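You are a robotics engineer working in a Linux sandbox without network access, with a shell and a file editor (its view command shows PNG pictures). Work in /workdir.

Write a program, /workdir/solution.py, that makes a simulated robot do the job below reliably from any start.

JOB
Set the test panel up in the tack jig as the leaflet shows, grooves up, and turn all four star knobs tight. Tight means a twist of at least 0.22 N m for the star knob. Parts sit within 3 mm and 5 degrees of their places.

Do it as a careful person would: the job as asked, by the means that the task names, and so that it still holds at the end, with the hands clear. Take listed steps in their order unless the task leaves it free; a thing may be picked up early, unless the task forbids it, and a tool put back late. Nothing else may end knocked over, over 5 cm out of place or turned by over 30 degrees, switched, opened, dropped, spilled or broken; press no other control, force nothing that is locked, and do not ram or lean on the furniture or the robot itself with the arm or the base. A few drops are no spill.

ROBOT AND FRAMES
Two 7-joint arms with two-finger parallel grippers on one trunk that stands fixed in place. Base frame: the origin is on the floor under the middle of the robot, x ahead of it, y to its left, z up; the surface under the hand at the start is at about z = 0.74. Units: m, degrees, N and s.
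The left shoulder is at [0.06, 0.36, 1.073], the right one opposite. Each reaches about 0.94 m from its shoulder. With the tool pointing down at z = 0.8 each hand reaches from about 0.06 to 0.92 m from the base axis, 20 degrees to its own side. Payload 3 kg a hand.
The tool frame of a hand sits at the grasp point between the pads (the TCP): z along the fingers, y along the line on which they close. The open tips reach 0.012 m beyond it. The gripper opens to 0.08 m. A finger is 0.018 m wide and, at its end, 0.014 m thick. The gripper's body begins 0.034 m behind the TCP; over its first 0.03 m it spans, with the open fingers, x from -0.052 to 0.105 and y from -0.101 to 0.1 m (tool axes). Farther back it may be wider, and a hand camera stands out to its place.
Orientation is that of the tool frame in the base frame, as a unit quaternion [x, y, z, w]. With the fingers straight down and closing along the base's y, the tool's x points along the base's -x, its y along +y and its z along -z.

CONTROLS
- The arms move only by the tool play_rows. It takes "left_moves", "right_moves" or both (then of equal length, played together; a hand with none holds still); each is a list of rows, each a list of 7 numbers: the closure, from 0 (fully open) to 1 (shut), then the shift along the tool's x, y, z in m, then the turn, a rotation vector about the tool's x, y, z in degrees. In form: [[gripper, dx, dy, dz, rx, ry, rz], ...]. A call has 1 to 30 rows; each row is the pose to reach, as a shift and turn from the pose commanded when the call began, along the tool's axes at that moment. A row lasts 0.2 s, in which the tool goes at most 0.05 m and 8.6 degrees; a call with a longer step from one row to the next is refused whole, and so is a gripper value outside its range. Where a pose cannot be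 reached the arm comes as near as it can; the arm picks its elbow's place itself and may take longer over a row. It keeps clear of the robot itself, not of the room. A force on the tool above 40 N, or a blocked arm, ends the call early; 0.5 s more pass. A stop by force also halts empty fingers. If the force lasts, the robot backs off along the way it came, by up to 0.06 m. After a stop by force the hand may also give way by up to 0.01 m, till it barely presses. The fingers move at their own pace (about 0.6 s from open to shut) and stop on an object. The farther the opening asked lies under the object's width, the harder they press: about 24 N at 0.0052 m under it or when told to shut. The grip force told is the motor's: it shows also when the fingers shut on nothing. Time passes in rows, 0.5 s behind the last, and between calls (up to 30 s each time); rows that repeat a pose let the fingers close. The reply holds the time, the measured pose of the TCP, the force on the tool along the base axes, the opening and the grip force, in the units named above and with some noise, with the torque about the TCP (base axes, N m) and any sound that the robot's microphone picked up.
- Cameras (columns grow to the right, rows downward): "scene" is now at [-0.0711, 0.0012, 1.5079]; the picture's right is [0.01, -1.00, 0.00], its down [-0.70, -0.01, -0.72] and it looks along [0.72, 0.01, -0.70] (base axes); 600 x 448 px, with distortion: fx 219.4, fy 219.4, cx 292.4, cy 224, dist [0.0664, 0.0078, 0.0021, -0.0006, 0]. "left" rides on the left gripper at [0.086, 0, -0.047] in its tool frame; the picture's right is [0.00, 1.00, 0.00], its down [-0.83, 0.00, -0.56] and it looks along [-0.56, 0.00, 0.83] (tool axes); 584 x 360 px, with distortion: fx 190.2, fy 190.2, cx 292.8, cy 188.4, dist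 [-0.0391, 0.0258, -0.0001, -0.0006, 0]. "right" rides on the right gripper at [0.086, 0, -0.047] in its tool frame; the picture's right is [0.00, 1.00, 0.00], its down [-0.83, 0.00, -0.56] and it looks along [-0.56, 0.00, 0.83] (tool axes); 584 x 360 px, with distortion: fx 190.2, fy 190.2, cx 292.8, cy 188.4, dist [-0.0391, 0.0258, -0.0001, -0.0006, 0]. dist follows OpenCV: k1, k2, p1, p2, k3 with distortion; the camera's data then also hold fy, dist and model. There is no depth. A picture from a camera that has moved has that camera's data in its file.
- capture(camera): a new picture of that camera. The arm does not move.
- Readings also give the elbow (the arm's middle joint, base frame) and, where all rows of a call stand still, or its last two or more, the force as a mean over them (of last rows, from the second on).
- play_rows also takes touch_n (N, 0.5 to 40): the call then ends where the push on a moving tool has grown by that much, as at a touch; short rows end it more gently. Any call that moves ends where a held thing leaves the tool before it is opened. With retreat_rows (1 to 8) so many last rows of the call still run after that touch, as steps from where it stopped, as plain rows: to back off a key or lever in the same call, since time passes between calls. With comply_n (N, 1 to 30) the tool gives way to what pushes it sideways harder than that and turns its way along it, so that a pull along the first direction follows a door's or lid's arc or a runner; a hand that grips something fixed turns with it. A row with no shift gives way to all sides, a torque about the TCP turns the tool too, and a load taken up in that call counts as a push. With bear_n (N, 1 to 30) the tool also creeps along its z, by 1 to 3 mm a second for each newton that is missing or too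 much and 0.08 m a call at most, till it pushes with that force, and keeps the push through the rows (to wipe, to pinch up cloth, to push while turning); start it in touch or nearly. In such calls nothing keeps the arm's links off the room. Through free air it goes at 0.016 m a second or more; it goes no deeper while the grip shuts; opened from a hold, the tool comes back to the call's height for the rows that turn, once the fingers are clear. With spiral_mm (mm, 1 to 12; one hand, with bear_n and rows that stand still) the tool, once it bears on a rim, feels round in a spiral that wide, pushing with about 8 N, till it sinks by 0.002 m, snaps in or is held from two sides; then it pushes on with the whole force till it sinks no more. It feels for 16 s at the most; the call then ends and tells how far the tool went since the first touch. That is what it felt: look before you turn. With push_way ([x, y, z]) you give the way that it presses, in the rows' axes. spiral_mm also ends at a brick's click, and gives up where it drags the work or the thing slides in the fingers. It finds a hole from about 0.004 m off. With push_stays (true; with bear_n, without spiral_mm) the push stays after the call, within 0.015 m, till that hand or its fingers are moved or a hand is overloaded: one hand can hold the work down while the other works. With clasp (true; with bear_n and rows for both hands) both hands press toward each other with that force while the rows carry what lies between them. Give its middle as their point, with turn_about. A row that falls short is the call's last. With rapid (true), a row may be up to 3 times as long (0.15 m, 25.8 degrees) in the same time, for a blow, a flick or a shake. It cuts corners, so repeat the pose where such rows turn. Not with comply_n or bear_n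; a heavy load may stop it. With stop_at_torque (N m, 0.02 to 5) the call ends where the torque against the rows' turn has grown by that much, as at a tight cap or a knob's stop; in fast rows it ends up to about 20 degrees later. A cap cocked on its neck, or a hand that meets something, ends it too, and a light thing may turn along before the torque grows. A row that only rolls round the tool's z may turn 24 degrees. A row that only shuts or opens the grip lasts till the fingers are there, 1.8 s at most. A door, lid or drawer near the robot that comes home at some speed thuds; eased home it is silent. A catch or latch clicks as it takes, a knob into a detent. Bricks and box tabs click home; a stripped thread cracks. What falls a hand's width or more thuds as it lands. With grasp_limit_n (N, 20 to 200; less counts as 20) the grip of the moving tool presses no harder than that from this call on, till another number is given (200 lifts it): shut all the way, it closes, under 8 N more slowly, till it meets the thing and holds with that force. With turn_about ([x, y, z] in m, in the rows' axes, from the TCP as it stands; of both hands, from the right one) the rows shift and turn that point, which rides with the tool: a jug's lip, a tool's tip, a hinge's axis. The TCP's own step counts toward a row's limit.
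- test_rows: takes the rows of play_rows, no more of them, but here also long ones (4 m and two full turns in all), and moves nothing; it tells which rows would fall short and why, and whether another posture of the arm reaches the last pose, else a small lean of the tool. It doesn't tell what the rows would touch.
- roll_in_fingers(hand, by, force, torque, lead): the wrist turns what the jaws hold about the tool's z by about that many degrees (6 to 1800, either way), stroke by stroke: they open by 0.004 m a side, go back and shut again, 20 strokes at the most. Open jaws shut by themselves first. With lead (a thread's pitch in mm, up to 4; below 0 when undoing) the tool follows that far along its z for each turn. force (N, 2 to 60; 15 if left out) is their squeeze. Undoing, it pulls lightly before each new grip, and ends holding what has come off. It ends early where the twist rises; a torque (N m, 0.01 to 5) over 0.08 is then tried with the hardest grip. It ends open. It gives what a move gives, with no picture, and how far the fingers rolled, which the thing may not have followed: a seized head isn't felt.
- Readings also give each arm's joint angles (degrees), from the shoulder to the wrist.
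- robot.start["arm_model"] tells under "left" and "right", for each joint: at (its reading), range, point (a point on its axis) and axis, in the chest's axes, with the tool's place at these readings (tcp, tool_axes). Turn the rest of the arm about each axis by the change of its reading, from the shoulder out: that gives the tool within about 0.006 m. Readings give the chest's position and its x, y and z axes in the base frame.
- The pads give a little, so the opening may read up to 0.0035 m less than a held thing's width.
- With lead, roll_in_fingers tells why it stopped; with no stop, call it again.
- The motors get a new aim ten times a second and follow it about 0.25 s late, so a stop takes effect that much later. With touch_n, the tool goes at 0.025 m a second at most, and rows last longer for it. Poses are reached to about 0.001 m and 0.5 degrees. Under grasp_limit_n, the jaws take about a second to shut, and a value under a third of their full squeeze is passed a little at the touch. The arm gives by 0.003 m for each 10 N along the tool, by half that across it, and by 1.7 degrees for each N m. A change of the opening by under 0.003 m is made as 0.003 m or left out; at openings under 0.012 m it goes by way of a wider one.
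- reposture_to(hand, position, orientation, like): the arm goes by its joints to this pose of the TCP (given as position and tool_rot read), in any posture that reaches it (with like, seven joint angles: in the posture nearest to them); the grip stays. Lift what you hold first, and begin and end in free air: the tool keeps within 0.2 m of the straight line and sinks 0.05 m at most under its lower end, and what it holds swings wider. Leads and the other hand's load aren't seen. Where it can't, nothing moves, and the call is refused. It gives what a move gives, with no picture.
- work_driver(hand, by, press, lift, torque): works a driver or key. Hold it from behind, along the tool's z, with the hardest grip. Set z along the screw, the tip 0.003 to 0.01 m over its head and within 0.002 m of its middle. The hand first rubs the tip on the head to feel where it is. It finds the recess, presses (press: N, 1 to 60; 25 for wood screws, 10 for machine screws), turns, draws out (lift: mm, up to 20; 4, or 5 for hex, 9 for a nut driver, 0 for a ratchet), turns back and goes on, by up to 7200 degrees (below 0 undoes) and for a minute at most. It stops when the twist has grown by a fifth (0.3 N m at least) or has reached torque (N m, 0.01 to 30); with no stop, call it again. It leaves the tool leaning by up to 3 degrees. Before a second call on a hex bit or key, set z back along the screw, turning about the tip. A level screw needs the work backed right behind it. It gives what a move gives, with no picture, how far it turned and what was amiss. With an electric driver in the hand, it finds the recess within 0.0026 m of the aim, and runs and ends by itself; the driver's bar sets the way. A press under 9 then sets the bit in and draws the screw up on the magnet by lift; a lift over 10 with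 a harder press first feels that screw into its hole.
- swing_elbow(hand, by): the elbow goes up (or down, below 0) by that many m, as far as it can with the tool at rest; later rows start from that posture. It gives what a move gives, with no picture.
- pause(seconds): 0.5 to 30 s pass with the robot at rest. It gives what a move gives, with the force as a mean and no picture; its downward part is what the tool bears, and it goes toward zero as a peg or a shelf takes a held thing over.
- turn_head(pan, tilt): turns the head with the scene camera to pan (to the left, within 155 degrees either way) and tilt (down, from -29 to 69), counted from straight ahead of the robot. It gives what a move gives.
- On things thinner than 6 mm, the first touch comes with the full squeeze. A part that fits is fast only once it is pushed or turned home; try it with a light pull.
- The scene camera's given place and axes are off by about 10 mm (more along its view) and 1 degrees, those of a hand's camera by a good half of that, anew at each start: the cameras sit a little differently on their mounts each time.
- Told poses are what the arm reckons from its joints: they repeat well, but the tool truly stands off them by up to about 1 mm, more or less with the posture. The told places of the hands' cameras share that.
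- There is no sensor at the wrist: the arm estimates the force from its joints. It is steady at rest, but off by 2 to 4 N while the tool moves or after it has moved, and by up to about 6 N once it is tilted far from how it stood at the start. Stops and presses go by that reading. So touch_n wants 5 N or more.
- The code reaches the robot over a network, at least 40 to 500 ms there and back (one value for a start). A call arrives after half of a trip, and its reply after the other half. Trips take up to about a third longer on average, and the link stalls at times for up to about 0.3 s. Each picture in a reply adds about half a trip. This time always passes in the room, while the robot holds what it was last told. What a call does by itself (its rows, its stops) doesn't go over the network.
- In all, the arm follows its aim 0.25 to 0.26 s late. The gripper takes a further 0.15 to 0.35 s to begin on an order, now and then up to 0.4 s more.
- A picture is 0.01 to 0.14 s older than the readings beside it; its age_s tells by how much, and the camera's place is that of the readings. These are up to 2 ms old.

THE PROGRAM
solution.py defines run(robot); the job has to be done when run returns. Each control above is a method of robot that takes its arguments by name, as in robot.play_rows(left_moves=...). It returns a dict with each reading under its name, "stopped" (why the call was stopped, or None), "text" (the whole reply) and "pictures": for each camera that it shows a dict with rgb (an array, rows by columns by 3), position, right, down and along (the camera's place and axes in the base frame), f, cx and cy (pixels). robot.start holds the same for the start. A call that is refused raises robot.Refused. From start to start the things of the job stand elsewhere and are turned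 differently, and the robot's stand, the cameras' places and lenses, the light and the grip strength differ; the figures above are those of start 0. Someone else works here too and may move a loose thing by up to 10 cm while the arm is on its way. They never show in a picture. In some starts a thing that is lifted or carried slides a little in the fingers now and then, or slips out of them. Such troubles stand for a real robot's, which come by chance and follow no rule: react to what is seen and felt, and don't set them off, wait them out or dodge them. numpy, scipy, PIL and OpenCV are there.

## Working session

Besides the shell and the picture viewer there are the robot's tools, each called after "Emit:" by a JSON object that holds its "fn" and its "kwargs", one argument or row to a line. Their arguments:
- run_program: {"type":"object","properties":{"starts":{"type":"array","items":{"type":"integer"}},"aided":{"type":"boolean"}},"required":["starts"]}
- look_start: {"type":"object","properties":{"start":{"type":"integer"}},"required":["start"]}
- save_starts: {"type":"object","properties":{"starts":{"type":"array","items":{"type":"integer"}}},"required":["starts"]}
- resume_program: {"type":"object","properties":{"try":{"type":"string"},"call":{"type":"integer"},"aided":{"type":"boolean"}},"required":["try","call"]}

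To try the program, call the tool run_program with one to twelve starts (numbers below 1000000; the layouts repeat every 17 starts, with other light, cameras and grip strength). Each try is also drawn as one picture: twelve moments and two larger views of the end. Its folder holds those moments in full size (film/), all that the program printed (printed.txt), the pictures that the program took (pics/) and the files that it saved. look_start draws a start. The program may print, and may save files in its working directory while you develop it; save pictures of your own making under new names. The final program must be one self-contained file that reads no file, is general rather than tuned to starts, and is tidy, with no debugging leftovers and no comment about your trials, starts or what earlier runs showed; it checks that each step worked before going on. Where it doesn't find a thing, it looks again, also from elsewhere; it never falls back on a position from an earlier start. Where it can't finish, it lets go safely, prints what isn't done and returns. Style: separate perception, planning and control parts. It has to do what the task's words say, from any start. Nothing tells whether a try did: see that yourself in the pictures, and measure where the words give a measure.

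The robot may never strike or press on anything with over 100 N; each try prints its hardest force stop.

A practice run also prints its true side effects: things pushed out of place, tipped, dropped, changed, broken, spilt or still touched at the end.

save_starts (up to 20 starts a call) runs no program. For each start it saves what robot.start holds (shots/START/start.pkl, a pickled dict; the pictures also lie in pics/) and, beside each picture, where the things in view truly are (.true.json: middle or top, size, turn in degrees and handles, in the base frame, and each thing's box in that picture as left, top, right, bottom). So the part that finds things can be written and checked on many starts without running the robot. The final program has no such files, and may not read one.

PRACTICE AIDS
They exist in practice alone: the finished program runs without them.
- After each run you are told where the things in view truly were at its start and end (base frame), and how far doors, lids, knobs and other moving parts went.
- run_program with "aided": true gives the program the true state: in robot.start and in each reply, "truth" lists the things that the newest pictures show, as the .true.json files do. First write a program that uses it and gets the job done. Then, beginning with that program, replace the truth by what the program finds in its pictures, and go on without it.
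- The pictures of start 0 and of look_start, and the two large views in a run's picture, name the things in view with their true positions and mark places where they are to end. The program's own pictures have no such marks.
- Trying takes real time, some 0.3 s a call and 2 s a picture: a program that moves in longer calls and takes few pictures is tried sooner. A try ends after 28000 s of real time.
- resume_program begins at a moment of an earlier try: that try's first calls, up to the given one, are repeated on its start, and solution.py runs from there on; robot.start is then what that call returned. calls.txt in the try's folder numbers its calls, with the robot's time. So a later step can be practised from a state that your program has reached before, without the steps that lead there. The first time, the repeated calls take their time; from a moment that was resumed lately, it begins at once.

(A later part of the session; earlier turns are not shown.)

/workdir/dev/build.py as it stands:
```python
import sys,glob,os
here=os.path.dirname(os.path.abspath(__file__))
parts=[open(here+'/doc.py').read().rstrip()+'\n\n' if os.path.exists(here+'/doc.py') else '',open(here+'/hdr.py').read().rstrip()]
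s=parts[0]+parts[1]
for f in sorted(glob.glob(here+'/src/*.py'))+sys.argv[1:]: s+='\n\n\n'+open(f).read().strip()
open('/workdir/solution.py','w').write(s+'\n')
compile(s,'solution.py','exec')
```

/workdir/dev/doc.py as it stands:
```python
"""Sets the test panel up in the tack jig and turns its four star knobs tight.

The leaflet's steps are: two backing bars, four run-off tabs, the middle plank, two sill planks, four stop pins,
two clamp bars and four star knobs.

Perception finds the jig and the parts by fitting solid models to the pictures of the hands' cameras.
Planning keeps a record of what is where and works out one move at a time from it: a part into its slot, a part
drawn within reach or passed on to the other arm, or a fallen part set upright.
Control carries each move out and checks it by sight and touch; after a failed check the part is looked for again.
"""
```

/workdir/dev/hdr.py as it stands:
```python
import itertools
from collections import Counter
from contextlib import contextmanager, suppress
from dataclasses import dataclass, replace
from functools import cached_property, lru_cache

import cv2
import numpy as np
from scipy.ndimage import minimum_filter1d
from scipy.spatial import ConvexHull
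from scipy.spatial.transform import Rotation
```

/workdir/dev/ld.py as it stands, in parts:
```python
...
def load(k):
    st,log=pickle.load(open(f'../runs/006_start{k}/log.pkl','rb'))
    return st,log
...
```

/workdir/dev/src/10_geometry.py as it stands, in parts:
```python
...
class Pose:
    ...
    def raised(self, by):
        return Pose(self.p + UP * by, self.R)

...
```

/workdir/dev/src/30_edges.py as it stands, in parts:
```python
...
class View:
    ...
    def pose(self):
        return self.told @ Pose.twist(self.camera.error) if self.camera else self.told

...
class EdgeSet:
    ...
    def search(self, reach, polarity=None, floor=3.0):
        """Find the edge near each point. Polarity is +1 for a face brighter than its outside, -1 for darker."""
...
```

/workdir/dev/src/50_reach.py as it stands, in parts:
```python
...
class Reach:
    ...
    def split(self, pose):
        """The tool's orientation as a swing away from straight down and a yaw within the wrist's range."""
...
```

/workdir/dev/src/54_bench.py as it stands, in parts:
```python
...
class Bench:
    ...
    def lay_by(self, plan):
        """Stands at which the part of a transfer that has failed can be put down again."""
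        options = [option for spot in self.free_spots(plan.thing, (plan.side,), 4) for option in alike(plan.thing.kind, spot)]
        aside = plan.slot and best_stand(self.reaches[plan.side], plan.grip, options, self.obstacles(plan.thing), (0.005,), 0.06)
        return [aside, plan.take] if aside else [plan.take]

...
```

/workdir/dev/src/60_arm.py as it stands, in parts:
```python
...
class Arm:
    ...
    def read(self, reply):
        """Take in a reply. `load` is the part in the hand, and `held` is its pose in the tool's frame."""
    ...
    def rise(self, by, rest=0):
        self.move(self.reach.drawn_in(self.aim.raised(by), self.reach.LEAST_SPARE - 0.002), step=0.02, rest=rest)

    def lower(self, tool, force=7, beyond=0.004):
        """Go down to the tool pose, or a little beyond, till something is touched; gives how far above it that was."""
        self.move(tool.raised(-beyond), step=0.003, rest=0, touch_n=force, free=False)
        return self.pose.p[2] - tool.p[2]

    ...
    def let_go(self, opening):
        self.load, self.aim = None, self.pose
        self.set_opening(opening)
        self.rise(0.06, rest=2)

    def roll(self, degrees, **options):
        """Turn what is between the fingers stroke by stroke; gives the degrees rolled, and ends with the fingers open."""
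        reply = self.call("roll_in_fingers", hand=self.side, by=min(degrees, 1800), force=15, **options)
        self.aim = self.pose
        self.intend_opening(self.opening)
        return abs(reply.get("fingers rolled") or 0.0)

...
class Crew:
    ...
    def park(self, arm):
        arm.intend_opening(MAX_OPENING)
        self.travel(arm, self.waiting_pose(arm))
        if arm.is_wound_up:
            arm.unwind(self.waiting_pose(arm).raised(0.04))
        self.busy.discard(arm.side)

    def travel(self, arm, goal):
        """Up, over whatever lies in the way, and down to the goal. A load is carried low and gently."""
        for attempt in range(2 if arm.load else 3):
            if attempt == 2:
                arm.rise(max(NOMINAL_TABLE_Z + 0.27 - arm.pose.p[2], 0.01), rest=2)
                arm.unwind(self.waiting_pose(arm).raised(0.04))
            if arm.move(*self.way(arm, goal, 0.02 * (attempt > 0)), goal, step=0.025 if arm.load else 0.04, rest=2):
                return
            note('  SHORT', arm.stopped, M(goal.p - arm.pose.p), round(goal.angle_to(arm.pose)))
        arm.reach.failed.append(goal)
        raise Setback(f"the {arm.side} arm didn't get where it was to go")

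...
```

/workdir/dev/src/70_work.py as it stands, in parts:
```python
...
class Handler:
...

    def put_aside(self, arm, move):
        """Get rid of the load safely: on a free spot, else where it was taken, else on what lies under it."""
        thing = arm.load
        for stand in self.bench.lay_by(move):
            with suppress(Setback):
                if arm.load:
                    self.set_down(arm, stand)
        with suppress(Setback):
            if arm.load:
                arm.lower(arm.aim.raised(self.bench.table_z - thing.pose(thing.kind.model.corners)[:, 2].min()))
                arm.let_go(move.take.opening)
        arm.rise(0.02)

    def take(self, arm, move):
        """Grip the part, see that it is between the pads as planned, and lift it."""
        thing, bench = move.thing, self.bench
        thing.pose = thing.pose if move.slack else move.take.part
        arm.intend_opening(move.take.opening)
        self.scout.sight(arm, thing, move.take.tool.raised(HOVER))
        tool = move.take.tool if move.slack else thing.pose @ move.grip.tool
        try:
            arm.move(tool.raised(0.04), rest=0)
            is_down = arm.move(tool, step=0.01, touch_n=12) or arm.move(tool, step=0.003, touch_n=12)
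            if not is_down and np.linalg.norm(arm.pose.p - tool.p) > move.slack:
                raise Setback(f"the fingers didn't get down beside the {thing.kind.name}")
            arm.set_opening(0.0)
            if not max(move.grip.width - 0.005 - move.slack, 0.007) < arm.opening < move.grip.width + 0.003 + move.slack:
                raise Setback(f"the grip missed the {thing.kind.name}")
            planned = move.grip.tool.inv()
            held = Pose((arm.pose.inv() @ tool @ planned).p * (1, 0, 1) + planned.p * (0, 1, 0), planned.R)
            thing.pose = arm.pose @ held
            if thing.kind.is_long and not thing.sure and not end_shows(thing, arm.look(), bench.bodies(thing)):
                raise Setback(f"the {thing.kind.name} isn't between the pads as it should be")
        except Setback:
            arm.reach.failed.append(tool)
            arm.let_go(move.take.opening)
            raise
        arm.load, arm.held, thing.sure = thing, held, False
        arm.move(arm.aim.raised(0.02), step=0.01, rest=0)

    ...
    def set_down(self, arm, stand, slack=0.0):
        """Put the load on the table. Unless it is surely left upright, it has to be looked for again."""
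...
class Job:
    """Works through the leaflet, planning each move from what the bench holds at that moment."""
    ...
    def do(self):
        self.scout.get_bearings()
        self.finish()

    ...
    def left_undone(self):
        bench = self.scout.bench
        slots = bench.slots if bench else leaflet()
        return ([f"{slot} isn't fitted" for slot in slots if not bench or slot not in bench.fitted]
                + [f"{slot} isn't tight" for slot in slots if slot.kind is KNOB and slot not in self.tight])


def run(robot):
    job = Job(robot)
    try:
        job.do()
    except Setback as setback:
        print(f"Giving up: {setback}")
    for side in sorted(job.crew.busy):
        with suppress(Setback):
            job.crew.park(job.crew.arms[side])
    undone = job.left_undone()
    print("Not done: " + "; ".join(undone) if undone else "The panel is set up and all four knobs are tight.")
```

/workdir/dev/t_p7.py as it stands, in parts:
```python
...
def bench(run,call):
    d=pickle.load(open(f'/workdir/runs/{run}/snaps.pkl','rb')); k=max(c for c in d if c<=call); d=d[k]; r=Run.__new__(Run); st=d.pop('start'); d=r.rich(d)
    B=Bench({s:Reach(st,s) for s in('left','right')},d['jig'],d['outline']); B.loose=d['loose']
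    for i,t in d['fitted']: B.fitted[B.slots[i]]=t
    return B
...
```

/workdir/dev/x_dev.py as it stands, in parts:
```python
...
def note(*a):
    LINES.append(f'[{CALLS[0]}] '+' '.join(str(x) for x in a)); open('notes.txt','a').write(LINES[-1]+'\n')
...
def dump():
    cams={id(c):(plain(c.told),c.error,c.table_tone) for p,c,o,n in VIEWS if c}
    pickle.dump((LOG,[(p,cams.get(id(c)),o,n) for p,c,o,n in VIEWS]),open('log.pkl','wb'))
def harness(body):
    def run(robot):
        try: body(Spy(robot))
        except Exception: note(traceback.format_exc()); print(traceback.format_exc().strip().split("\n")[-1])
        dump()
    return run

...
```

```bash
cd /workdir/dev; python - <<'EOF'
p='src/70_work.py'; s=open(p).read()
old=s[s.index("    def put_aside(self, arm, move):"):s.index("    def take(self, arm, move):")]
new='''    def put_aside(self, arm, move):
        """Get rid of the load safely: on a free spot, else where it was taken, else on what lies under it."""
        for stand in self.bench.lay_by(move):
            with suppress(Setback):
                if arm.load:
                    self.set_down(arm, stand)
        with suppress(Setback):
            if arm.load:
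                arm.lay_down(self.bench.table_z)
        arm.rise(0.02)

'''
s=s.replace(old,new)
old=s[s.index("def run(robot):"):]
new='''def run(robot):
    job = Job(robot)
    try:
        job.do()
    except Exception as error:
        print(f"Giving up: {error}")
    job.crew.stand_down()
    undone = job.left_undone()
    print("Not done: " + "; ".join(undone) if undone else "The panel is set up and all four knobs are tight.")
'''
s=s.replace(old,new)
open(p,'w').write(s)
p='src/60_arm.py'; s=open(p).read()
s=s.replace('''    def roll(self, degrees, **options):''','''    def lay_down(self, table_z):
        """Lower the load onto whatever lies under it, and let it go."""
        self.lower(self.aim.raised(table_z - self.load.pose(self.load.kind.model.corners)[:, 2].min()))
        self.let_go(self.opening + 0.012)

    def roll(self, degrees, **options):''')
s=s.replace('''    def travel(self, arm, goal):''','''    def stand_down(self):
        """Leave both hands empty and clear of the bench."""
        for arm in [self.arms[side] for side in sorted(self.busy)]:
            with suppress(Setback):
                if arm.load:
                    arm.lay_down(self.bench.table_z)
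            with suppress(Setback):
                self.park(arm)

    def travel(self, arm, goal):''')
open(p,'w').write(s)
p='x_dev.py'; s=open(p).read()
s=s.replace("def harness(body):","""_do=Job.do
def _job_do(self):
    try: _do(self)
    except Setback: raise
    except Exception: note(traceback.format_exc()); raise
Job.do=_job_do
def harness(body):""")
open(p,'w').write(s)
EOF
cat > wrap.py <<'EOF'
import tokenize,io,ast,sys,glob,re,textwrap
W=120
PRI={'for':0,'if':1.5,'else':1.2,'or':1,'and':1.3,',':2,'+':3,'-':3,'&':2.8,'|':2.8,'/':4,'*':4,'@':4.5,'<':3.5,'>':3.5}
def once(src,skip):
    lines=src.split('\n'); toks=list(tokenize.generate_tokens(io.StringIO(src).readline))
    for n,l in enumerate(lines,1):
        if len(l)<=W or re.match(r'\s*note\(',l) or l in skip or '"""' in l: continue
        stack=[]; c=[]; prev=None; whole=True; fs=0
        for t in toks:
            if t.start[0]>n: break
            if t.type==tokenize.FSTRING_START: fs+=1
            if t.type==tokenize.FSTRING_END: fs-=1
            if t.start[0]==n and prev is not None and prev.start[0]==n and not fs and t.type not in(tokenize.NEWLINE,tokenize.NL):
                key=',' if prev.string==',' else t.string if t.string in PRI and t.string!=',' and l[t.start[1]-1]==' ' and l[t.end[1]:t.end[1]+1]==' ' else None
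                if key: c.append((key,t.start[1],list(stack)))
            if t.type==tokenize.OP and not fs:
                if t.string in '([{': stack.append(t.end[1])
                elif t.string in ')]}': stack.pop()
            if t.type==tokenize.NL and t.start[0] in(n-1,n) and stack: whole=False
            prev=t
        if not whole and stack and any(col>W for col in stack): skip.add(l); continue
        best=None
        m=re.match(r'(\s*(?:return |if |elif |[\w., ]+ [+*]?= ))(.*?)(:?)$',l) if whole else None
        for key,col,st in c:
            if st:
                a,b=l[:col].rstrip(),' '*st[-1]+l[col:]
            elif m and col>len(m.group(1)):
                h=m.group(1); pad=len(h)+1+(4 if h.strip()=='if' else 0)
                a,b=h+'('+l[len(h):col].rstrip(),' '*pad+l[col:len(l)-len(m.group(3))]+')'+m.group(3)
            else: continue
            if len(a)>W or len(b)>W: continue
            if key==',' and re.search(r'for [\w, ()]*$',l[:col]) : continue
            cost=PRI[key]+3*len(st)+(1.6 if not st else 0)+(2 if len(b.strip())<16 else 0)+abs(len(a)-100)/100
            if best is None or cost<best[0]: best=(cost,a,b)
        if best is None: skip.add(l); continue
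        lines[n-1:n]=best[1:]
        return '\n'.join(lines),True
    return src,False
for f in sorted(glob.glob('src/*.py')):
    s0=s=open(f).read(); skip=set(); go=True
    while go: s,go=once(s,skip)
    assert ast.dump(ast.parse(s))==ast.dump(ast.parse(s0)),f
    open(f,'w').write(s)
    for l in skip: print('LEFT',f,l)
EOF
cp -r src old/src_prewrap; python wrap.py; diff -r old/src_prewrap src | grep '^>' | cut -c3-
```

```text
            samples.append(np.random.default_rng(0).permutation(np.resize(np.random.default_rng(1).permutation(index),
                                                                          160)))
        up = max((pose.R @ (rest @ symmetry).R[2] for rest in self.rests for symmetry in self.symmetries),
                 key=lambda up: up[2])
        return min(np.linalg.norm((self.pose @ symmetry)(corners) - pose(corners), axis=1).max()
                   for symmetry in self.kind.symmetries)
            share, clear = np.moveaxis(view.sample(view.project(points), np.dstack([view.colours[colour], view.clear])),
                                       -1, 0)
            sets = [EdgeSet(view, JIG.model, nudged(jig, x), (), plate_edges, True).search_colour(reach, JIG.colour)
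                    for view in views]
            sets = [EdgeSet(view, JIG.model, nudged(jig, x), (), jig_edges).search(reach, JIG_POLARITY)
                    for view in views]
    return max((fit_upright(kind, pose, views, others, by_colour)
                for by_colour in (True, False)), key=lambda fit: fit.score)
    return sum((view.shows(tops, [thing.body, *others]) & (np.linalg.norm(tops - view.pose.p, axis=1) < 0.3)).mean()
               > 0.6
        beside = [cv2.warpAffine(strength, np.array([[1, 0, k * cos], [0, 1, k * sin]]), grey.shape[::-1])
                  for k in (1, -1, 3, -3)]
        alike = np.array([False] + [TINTS[thing.kind.colour] == TINTS[kind.colour]
                                    for thing in known])[np.argmin(ranges, axis=0)]
        self.fill = np.array([np.minimum(view.colours[kind.colour] - 0.5, 0.5 - 0.5 * alike),
                              2 * view.colours["brass"] - 0.7])
            _, spot, _ = self.trace(model.points[model.sharp][None], model.tangents[model.sharp][None],
                                    thing.pose.R[None], thing.pose.p[None])
        self.explained = np.array([cv2.dilate(layer, cv2.getStructuringElement(cv2.MORPH_ELLIPSE, (7, 7)))
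                                   for layer in self.explained])
        seen, rows, columns = self.sees((np.einsum("nij,nj->ni", R[owner], points[index]) + p[owner]
                                         - self.eye.p) @ self.eye.R)
        fill = np.bincount(owner[seen], self.fill[on_hub.astype(int), rows, columns],
                           len(p)) / (np.bincount(owner[seen], minlength=len(p)) + 1)
        return (np.clip(points[..., 0] / self.CELL, 0, 749).astype(int),
                np.clip((points[..., 1] + 1) / self.CELL, 0, 999).astype(int))
    R = (Rotation.from_rotvec(UP * rng.uniform(0, 2 * np.pi, (count, 1)))
         * Rotation.from_rotvec(tilts)).as_matrix() @ rests
    for width, points, keep, size in ((4, 48, 300, 0.006), (4, 48, 200, 0.004), (2.5, 64, 120, 0.003),
                                      (2.5, 64, 80, 0.002),
    return (level if level.angle_to(pose) < 14
            and np.linalg.norm(level(corners) - pose(corners), axis=1).max() < 0.0045 else pose)
    found.pose = (next((hint for hint in hints if found.distance_to(hint) < 0.003), None)
                  or squared_up(kind, found.pose, terrain))
    tipped = [place.turned(axis, sign * 12, place(kind.middle)).raised(0.0025) for axis in place.R.T[:2]
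              for sign in SIGNS if kind is TAB]
    fits = [(best_fit((kind,), place, views, others), place)
            for place in places if is_in_sight(Thing(kind, place), views, others)]
    return (sides.search(reach, floor=2.0), end.search_colour(reach, kind.colour) if kind is BACKING
            else end.search(reach, floor=2.0))
        corner = np.arccos(np.clip((length ** 2 + self.FOREARM ** 2 - self.UPPER_ARM ** 2)
                                   / (2 * length * self.FOREARM), -1, 1))
    patch = np.stack(np.meshgrid(np.linspace(-0.009, 0.009, 19), [0], np.linspace(-0.007, 0.012, 20)),
                     -1).reshape(-1, 3)
        x, tip, top, width = {BACKING: (0, 2.5, 15, 18), MIDDLE: (0, 2.5, 11, 54), SILL: (14, 24, 38, 22),
                              CLAMP: (0, 2, 12, 22)}[kind]
                for tip in (35, 38, 41, 43, 45) for lean in (12, 0, -8, -14, -20, -24)
                for x in ((0, -1.5, -3) if lean < -10 else (0,))]
        rows = [(0, 0, 13, 26, 0, lean, 34, (lean / 15) ** 2 + AWKWARD * (abs(lean) > 10))
                for lean in (0, -8, -12, -16, -20, 8, 12)]
    made = [grip_at(kind, *mm(x, y, tip, top), yaw, lean, width * MM, cost)
            for x, y, tip, top, yaw, lean, width, cost in rows]
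    lines = {TAB: [(X, 26, (0, y, z)) for y in (0, 4) for z in (18, 25, 11)] + [(Y, 30, (x, 0, z))
                                                                                for x in (0, 4) for z in (18, 25, 11)]
             MIDDLE: [(axis, width, (x, y, z)) for axis, width, x, z in ((X, 54, 0, 6), (X, 44, 0, 18), (Z, 22, 12, 11))
                      for y in (0, -20, 20)],
        made.append(Grip(tool, width * MM,
                         np.sum((tool((0, 0, 0.0025)) - kind.middle) ** 2) / 0.02 ** 2 + (depth - 2.5) / 8))
    return [([pose @ symmetry for pose in poses for symmetry in kind.symmetries], cost)
            for poses, cost in (([rest], 0), (tipped, 1))]
    for yaw, lean, (x, z), end in itertools.product((0, 180), (0, -12, -24, -30, -35, -40, -44, -48, 12, 24, 30, 34),
                                                    spots, (0, -1, 1)):
        return self.points[(np.abs(self.points[:, 0] - point[0]) < radius)
                           & (np.abs(self.points[:, 1] - point[1]) < radius)]
        return (np.clip(points[..., 0] * 200, 0, 299).astype(int),
                np.clip(points[..., 1] * 200 + 200, 0, 399).astype(int))
        count = int((np.linalg.norm(goal.p - start.p) + 0.2 * bool(detours)) / 0.007
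                    + reach.turning(start, goal) / 5) + 3
        tools = next(tools for _, bent, tools in sorted(ways, key=lambda way: way[0]) if not bent
                     or all(map(reach.allows, tools)))
            if (slot.kind is thing.kind
                    and thing.distance_to(place) < (0.0027 if slot.kind in (MIDDLE, SILL) else 0.0035)):
        on_jig = (np.abs(self.jig.pose.inv()(thing.pose(thing.kind.model.cloud))[:, :2]) < JIG.half
                  - 0.003).all(1).any()
        return np.min([np.linalg.norm(spots[..., :2] - reach.shoulder[:2], axis=-1)
                       for reach in self.reaches.values()], axis=0)
        lasts = [goal + jig.R @ (x, y, 0)
                 for x, y in ((-0.11, 0), (-0.16, 0), (-0.05, 0), (0.03, 0), (0, 0.06), (0, -0.06))]
            lasts = [place
                     for place in (*lasts, jig((front, -0.06, 0)), jig((front, 0.06, 0))) if self.inset(place) > 0.11]
        return min((row for row in stands if row[2]), key=lambda row: 3 * row[0].cost + row[2].cost,
                   default=(None,) * 3)[1:]
        poses = [pose for pose in poses
                 if all(self.reaches[side].spare(hand_pose(pose.p + UP * 0.02)) > 0.03 for side in sides)]
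        return (self.fit(things, slot) or self.relay(things, slot) or self.drag(things)
                or self.fit(things, slot, np.inf)
                or self.relay(things, slot, np.inf)
                or next(filter(None, (self.tidy(t) or self.work_free(t) for t in things)), None))
            for grip, (side, reach) in itertools.product(sorted(grips(thing.kind), key=lambda grip: grip.cost),
                                                         self.reaches.items()):
                leave = (take
                         and best_stand(reach, grip, options, obstacles, (0.0025,) if slot else (0.005, 0.0025), 0.06))
        options = [option for spot in self.free_spots(plan.thing, (plan.side,), 4)
                   for option in alike(plan.thing.kind, spot)]
        aside = plan.slot and best_stand(self.reaches[plan.side], plan.grip, options,
                                         self.obstacles(plan.thing), (0.005,), 0.06)
                for poses, extra in releases(kind, rest)
                for grip, options in takes.items() if (leaves := slants(grip, poses, 0))]
        return all(everything.clearance(stand.tool.raised(rise), stand.opening) > 0.001
                   for rise in (0, 0.006, 0.012, 0.02, 0.03))
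                    and self.has_room(kind, Pose(foot + shift, np.column_stack([ahead, forward, UP])),
                                      obstacles, 0.006)):
            if (abs(shift @ rolling) < 0.0185 and self.inset(end) > min(self.inset(thing.centre), 0.04)
                and self.remoteness(end) < 0.86
                stand = best_stand(reach, grip, alike(thing.kind, thing.pose.shifted(shift)), obstacles,
                                   TAKING_GAPS[:1], HOVER)
                    if (len(borne[press]) == len(way)
                            or len(borne[press]) > 5 and np.linalg.norm(borne[press][-1] - corner) > 0.025):
        spots = np.stack(np.meshgrid(np.arange(0.58, 0.92, 0.01), np.arange(-0.5, 0.5, 0.01), [table_z]),
                         -1).reshape(-1, 3)
            views += self.crew.pictures_from(arm, [hand_pose((x, arm.reach.sign * y, rough.p[2] + 0.17),
                                                             arm.reach.sign * yaw, lean)
        for stands in ((((-0.03, 0, 0.13), 0, 0), ((-0.07, 0, 0.125), 0, 20), ((-0.02, s * 0.03, 0.135), -90, 0),
                        ((-0.04, s * 0.05, 0.14), -180, 0)),
                       (((-0.04, 0, 0.16), -135, 0), ((-0.04, s * 0.02, 0.16), -45, 5),
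                        ((-0.03, s * 0.03, 0.15), 45, 0))):
            views += self.crew.pictures_from(arm, [hand_pose(rough.p + offset, s * yaw, lean)
                                                   for offset, yaw, lean in stands])
        seen = (best_fit((KNOB,), expected, views, others) if slot.kind is KNOB
                else fit_upright(slot.kind, expected, views, others, False))
        return (seen.score > least_score and np.linalg.norm(off.p) < most_off
                and (slot.kind in (PIN, KNOB) or abs(off.yaw) < 5)
            place = next((place for place in places
                          if all(np.linalg.norm((place - other)[:2]) > 0.05 for other in visited)), None)
            if (not max(move.grip.width - 0.005 - move.slack, 0.007) < arm.opening < move.grip.width
                    + 0.003 + move.slack):
            seen = best_fit((KNOB,), jig @ slot.place, [self.crew.picture_from(arm, tool.raised(0.04))],
                            bench.bodies(knob))
            reached = arm.move(tool.turned(UP, wrap(seen.pose.yaw - stand.part.yaw, 60), axis),
                               step=0.01, rest=2, touch_n=15)
```

```bash
cd /workdir/dev; cat final.py; wc -l src/*.py doc.py hdr.py; python final.py
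```

```text
import os,re,ast,subprocess,sys,collections
here=os.path.dirname(os.path.abspath(__file__))
subprocess.run([sys.executable,here+'/build.py'],check=True)
s=open('/workdir/solution.py').read()
s=''.join(l for l in s.splitlines(True) if not re.match(r'\s*note(_held)?\(',l))
tree=ast.parse(s); open('/workdir/solution.py','w').write(s)
assert 'note' not in s.replace('noted','')
# unused locals, parameters, globals, attributes
loads=collections.Counter(); attrs=collections.Counter()
for n in ast.walk(tree):
    if isinstance(n,ast.Name) and isinstance(n.ctx,ast.Load): loads[n.id]+=1
    if isinstance(n,ast.Attribute) and isinstance(n.ctx,ast.Load): attrs[n.attr]+=1
import builtins
defined=set(dir(builtins))
for n in ast.walk(tree):
    if isinstance(n,ast.Name) and isinstance(n.ctx,ast.Store): defined.add(n.id)
    if isinstance(n,(ast.FunctionDef,ast.ClassDef)): defined.add(n.name)
    if isinstance(n,ast.arg): defined.add(n.arg)
    if isinstance(n,ast.alias): defined.add(n.asname or n.name)
    if isinstance(n,ast.ExceptHandler) and n.name: defined.add(n.name)
print('undefined',[k for k in loads if k not in defined])
for f in ast.walk(tree):
    if isinstance(f,ast.FunctionDef):
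        L={n.id for n in ast.walk(f) if isinstance(n,ast.Name) and isinstance(n.ctx,ast.Load)}
        S={n.id for n in ast.walk(f) if isinstance(n,ast.Name) and isinstance(n.ctx,ast.Store)}|{a.arg for a in f.args.args}
        u=S-L-{'_','self','cls'}
        if u: print('unused in',f.name,u)
        if not(loads[f.name] or attrs[f.name] or f.name.startswith('__') or f.name=='run'): print('unused def',f.name)
for n in tree.body:
    if isinstance(n,ast.Assign):
        for t in ast.walk(n):
            if isinstance(t,ast.Name) and isinstance(t.ctx,ast.Store) and not loads[t.id]: print('unused global',t.id)
    if isinstance(n,(ast.Import,ast.ImportFrom)):
        for a in n.names:
            if not loads[a.asname or a.name]: print('unused import',a.name)
print('unused attrs',{n.attr for n in ast.walk(tree) if isinstance(n,ast.Attribute) and isinstance(n.ctx,ast.Store) and not attrs[n.attr]})
print(len(s.splitlines()),'lines; longest',max(map(len,s.splitlines())),'over 130:',sum(len(l)>130 for l in s.splitlines()))
   255 src/10_geometry.py
   150 src/20_models.py
   199 src/30_edges.py
   281 src/40_finding.py
   302 src/45_search.py
    70 src/47_held.py
   102 src/50_reach.py
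   274 src/52_plan.py
   410 src/54_bench.py
   200 src/60_arm.py
   185 src/65_scout.py
   389 src/70_work.py
    10 doc.py
    11 hdr.py
  2838 total
undefined []
unused in jig_edges {'facing_upper'}
unused in plate_edges {'facing_upper', 'facing_lower'}
unused in top_edges {'facing_upper', 'facing_lower'}
unused attrs set()
2840 lines; longest 136 over 130: 3
```

```bash
cd /workdir/dev; cat doc.py hdr.py; cat src/10_geometry.py
```

```text
"""Sets the test panel up in the tack jig and turns its four star knobs tight.

The leaflet's steps are: two backing bars, four run-off tabs, the middle plank, two sill planks, four stop pins,
two clamp bars and four star knobs.

Perception finds the jig and the parts by fitting solid models to the pictures of the hands' cameras.
Planning keeps a record of what is where and works out one move at a time from it: a part into its slot, a part
drawn within reach or passed on to the other arm, or a fallen part set upright.
Control carries each move out and checks it by sight and touch; after a failed check the part is looked for again.
"""
import itertools
from collections import Counter
from contextlib import contextmanager, suppress
from dataclasses import dataclass, replace
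from functools import cached_property, lru_cache

import cv2
import numpy as np
from scipy.ndimage import minimum_filter1d
from scipy.spatial import ConvexHull
from scipy.spatial.transform import Rotation
# ======================================================================
# Geometry: poses, cameras and solid models
# ======================================================================

UP = np.array([0.0, 0.0, 1.0])


def unit(v):
    v = np.asarray(v, float)
    return v / np.maximum(np.linalg.norm(v, axis=-1, keepdims=True), 1e-12)


def spread_on_sphere(count):
    z, angle = np.linspace(-1, 1, 2 * count + 1)[1::2], np.arange(count) * np.pi * (3 - 5 ** 0.5)
    return np.column_stack([np.sqrt(1 - z * z) * np.cos(angle), np.sqrt(1 - z * z) * np.sin(angle), z])


BEARINGS = spread_on_sphere(300)


def turn(axis, degrees):
    return Rotation.from_rotvec(unit(axis) * np.radians(degrees)).as_matrix()


def wrap(degrees, period=360.0):
    return (degrees + period / 2) % period - period / 2


class Pose:
    """A rigid placement: rotation matrix R and position p."""

    def __init__(self, p=(0, 0, 0), R=None):
        self.p = np.array(p, float)
        self.R = np.eye(3) if R is None else np.array(R, float)

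    @staticmethod
    def flat(x, y, z, yaw=0.0):
        return Pose((x, y, z), turn(UP, yaw))

    @staticmethod
    def twist(v):
        return Pose(v[:3], Rotation.from_rotvec(v[3:]).as_matrix())

    def __matmul__(self, other):
        return Pose(self.p + self.R @ other.p, self.R @ other.R)

    def __call__(self, points):
        return np.asarray(points, float) @ self.R.T + self.p

    def inv(self):
        return Pose(-self.R.T @ self.p, self.R.T)

    def shifted(self, by):
        return Pose(self.p + by, self.R)

    def raised(self, by):
        return Pose(self.p + UP * by, self.R)

    def turned(self, axis, degrees, about=None):
        about = self.p if about is None else np.asarray(about, float)
        R = turn(axis, degrees)
        return Pose(about + R @ (self.p - about), R @ self.R)

    def angle_to(self, other):
        return float(np.degrees(Rotation.from_matrix(self.R.T @ other.R).magnitude()))

    def toward(self, other, share):
        rotvec = Rotation.from_matrix(self.R.T @ other.R).as_rotvec() * share
        return Pose(self.p + (other.p - self.p) * share, self.R @ Rotation.from_rotvec(rotvec).as_matrix())

    @property
    def yaw(self):
        return float(np.degrees(np.arctan2(self.R[1, 0] - self.R[0, 1], self.R[0, 0] + self.R[1, 1])))

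    @property
    def tilt(self):
        return float(np.degrees(np.arccos(np.clip(self.R[2, 2], -1, 1))))


class Lens:
    """Pinhole projection with OpenCV's distortion, in the camera's own axes."""

    def __init__(self, picture):
        self.f = np.array([picture["f"], picture.get("fy", picture["f"])], float)
        self.c = np.array([picture["cx"], picture["cy"]], float)
        self.dist = np.array(picture.get("dist", np.zeros(5)), float)

    def project(self, q):
        depth = np.maximum(q[..., 2], 1e-3)
        x, y = np.clip(q[..., 0] / depth, -3, 3), np.clip(q[..., 1] / depth, -3, 3)
        k1, k2, p1, p2, k3 = self.dist
        r2 = x * x + y * y
        radial = 1 + r2 * (k1 + r2 * (k2 + r2 * k3))
        u = x * radial + 2 * p1 * x * y + p2 * (r2 + 2 * x * x)
        v = y * radial + p1 * (r2 + 2 * y * y) + 2 * p2 * x * y
        return np.stack([u, v], -1) * self.f + self.c

    def rays(self, pixels):
        K = np.array([[self.f[0], 0, self.c[0]], [0, self.f[1], self.c[1]], [0, 0, 1]])
        stop = (cv2.TERM_CRITERIA_COUNT | cv2.TERM_CRITERIA_EPS, 30, 1e-6)
        xy = cv2.undistortPointsIter(np.asarray(pixels, float).reshape(-1, 1, 2), K, self.dist, None, None, stop)
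        return np.column_stack([xy.reshape(-1, 2), np.ones(len(xy))])


class Convex:
    """A convex solid: its corners, face planes (n.x + d <= 0 inside) and edges."""

    def __init__(self, corners, tag=""):
        self.corners = np.array(corners, float)
        self.tag = tag
        hull = ConvexHull(self.corners)
        planes, face_of = [], []
        for plane in hull.equations:
            same = [i for i, known in enumerate(planes) if known[:3] @ plane[:3] > 1 - 1e-8]
            if not same:
                planes.append(plane)
            face_of.append(same[0] if same else len(planes) - 1)
        self.planes = np.array(planes)
        self.edges = []
        for a, (simplex, neighbours) in enumerate(zip(hull.simplices, hull.neighbors)):
            for k, b in enumerate(neighbours):
                if a < b and face_of[a] != face_of[b]:
                    self.edges.append((*np.delete(simplex, k), face_of[a], face_of[b]))
        self.centre = (self.corners.min(0) + self.corners.max(0)) / 2
        self.extent = np.ptp(self.corners, axis=0) / 2
        self.radius = np.linalg.norm(self.corners - self.centre, axis=1).max()

    def distance(self, points):
        """Signed distance to the nearest face plane: below zero inside."""
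        return (points @ self.planes[:, :3].T + self.planes[:, 3]).max(-1)

    def entry(self, eye, ways, grow=0.0):
        """Where the rays eye + t * way enter the solid; inf for those that miss it."""
        start = self.planes[:, :3] @ eye + self.planes[:, 3] - grow
        slope = ways @ self.planes[:, :3].T
        slope[np.abs(slope) < 1e-12] = 1e-12
        t = -start / slope
        first = np.where(slope < 0, t, -np.inf).max(1)
        last = np.where(slope > 0, t, np.inf).min(1)
        return np.where((first < last) & (last > 0), first, np.inf)


def box(x, y, z, tag=""):
    return Convex([(a, b, c) for a in x for b in y for c in z], tag)


def extrusion(profile, half_length, tag=""):
    """A convex x-z profile drawn out along y."""
    return Convex([(x, y, z) for x, z in profile for y in (-half_length, half_length)], tag)


def lathe(rings, at=(0, 0), sides=20, tag=""):
    """A convex body of revolution about a vertical axis, from (radius, z) rings."""
    angles = np.arange(sides) * 2 * np.pi / sides
    return Convex([(at[0] + r * np.cos(a), at[1] + r * np.sin(a), z) for r, z in rings for a in angles], tag)


class Model:
    """A union of convex solids, with points sampled on the edges that a camera can see."""

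    def __init__(self, solids, holes=(), spacing=0.003):
        self.solids, self.spacing = solids, spacing
        self.corners = np.vstack([s.corners for s in solids])
        self.radius = np.linalg.norm(self.corners, axis=1).max()
        rows = []
        for index, solid in enumerate(solids):
            for i, j, fa, fb in solid.edges:
                a, b = solid.corners[i], solid.corners[j]
                na, nb = solid.planes[fa, :3], solid.planes[fb, :3]
                if na[2] < nb[2]:
                    na, nb = nb, na
                count = max(1, int(np.linalg.norm(b - a) / spacing))
                for t in (np.arange(count) + 0.5) / count:
                    rows.append((*(a + (b - a) * t), *unit(b - a), *na, *nb, index))
        rows = np.array(rows)
        rows = rows[~self._at_joint(rows)]
        for x, y, z, radius, facing in holes:
            for a in np.arange(16) * np.pi / 8:
                out = np.array([np.cos(a), np.sin(a), 0])
                rows = np.vstack([rows, (*((x, y, z) + radius * out), *np.cross(UP, out), *(UP * facing), *-out, -1)])
        self.points, self.tangents = rows[:, 0:3], rows[:, 3:6]
        self.upper, self.lower = rows[:, 6:9], rows[:, 9:12]
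        self.tags = np.array([solids[int(i)].tag if i >= 0 else "hole" for i in rows[:, 12]])
        self.sharp = (self.upper * self.lower).sum(1) < np.cos(np.radians(32))

    def _at_joint(self, rows):
        """Edge points where one solid merely meets another."""
        points, na, nb = rows[:, 0:3], rows[:, 6:9], rows[:, 9:12]
        joint = np.zeros(len(rows), bool)
        for index, solid in enumerate(self.solids):
            for out, along in ((na, nb), (nb, na)):
                inward = unit(along - out * (along * out).sum(1, keepdims=True))
                joint |= (solid.distance(points + 1e-4 * (out - inward)) < 0) & (rows[:, 12] != index)
        return joint

    @cached_property
    def skin(self):
        """Points and outward normals spread over the outer faces."""
        rows = []
        for solid in self.solids:
            for plane in solid.planes:
                normal = plane[:3]
                a = unit(np.cross(normal, UP if abs(normal[2]) < 0.9 else (0, 1, 0)))
                axes = np.array([a, np.cross(normal, a)])
                flat = solid.corners[np.abs(solid.corners @ normal + plane[3]) < 1e-7] @ axes.T
                low, size = flat.min(0), np.ptp(flat, axis=0)
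                steps = [low[k] + size[k] * (np.arange(n) + 0.5) / n for k, n in enumerate(np.ceil(size / 0.004))]
                points = np.stack(np.meshgrid(*steps), -1).reshape(-1, 2) @ axes - normal * plane[3]
                points = points[(solid.distance(points) < 1e-7) & (self.distance(points + 1e-4 * normal) > 0)]
                rows.append(np.hstack([points, np.tile(normal, (len(points), 1))]))
        rows = np.vstack(rows)
        return rows[:, :3], rows[:, 3:]

    @cached_property
    def cloud(self):
        return np.vstack([self.skin[0], self.corners, self.points[self.sharp]])

    def distance(self, points):
        return np.min([s.distance(points) for s in self.solids], axis=0)

    def ranges(self, pose, eye, ways, grow=0.0):
        """How far these rays from the eye go till they meet the model; inf for those that miss it."""
        eye, ways = pose.inv()(eye), ways @ pose.R
        reach = np.full(len(ways), np.inf)
        in_line = np.flatnonzero(eye @ eye - (ways @ eye) ** 2 < (self.radius + 2 * abs(grow)) ** 2)
        ways = ways[in_line]
        for solid in self.solids if len(in_line) else ():
            offset = solid.centre - eye
            near = offset @ offset - (ways @ offset) ** 2 < (solid.radius + 2 * abs(grow)) ** 2
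            if near.any():
                reach[in_line[near]] = np.minimum(reach[in_line[near]], solid.entry(eye, ways[near], grow))
        return reach

    def hides(self, pose, eye, points, grow=0.0):
        """Which of the points lie behind this model, seen from the eye."""
        return self.ranges(pose, eye, unit(points - eye), grow) < np.linalg.norm(points - eye, axis=1) - 0.0006

    @cached_property
    def aspects(self):
        """For each of the BEARINGS: an even sample of the edge points seen from there, and the length that each stands for."""
        samples, lengths = [], []
        for bearing in BEARINGS:
            upper, lower = self.upper @ bearing, self.lower @ bearing
            index = np.flatnonzero((upper * lower < 0) | (self.sharp & (np.minimum(upper, lower) > 0.1)))
            index = index[~self.hides(Pose(), bearing * 10, self.points[index])]
            samples.append(np.random.default_rng(0).permutation(np.resize(np.random.default_rng(1).permutation(index),
                                                                          160)))
            lengths.append(len(index) * self.spacing)
        return np.array(samples), np.array(lengths)

    @cached_property
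    def skin_aspects(self):
        """For each of the BEARINGS: which points of the skin are seen from there."""
        points, normals = self.skin
        return np.array([(normals @ bearing > 0.2) & ~self.hides(Pose(), bearing * 10, points) for bearing in BEARINGS])
```

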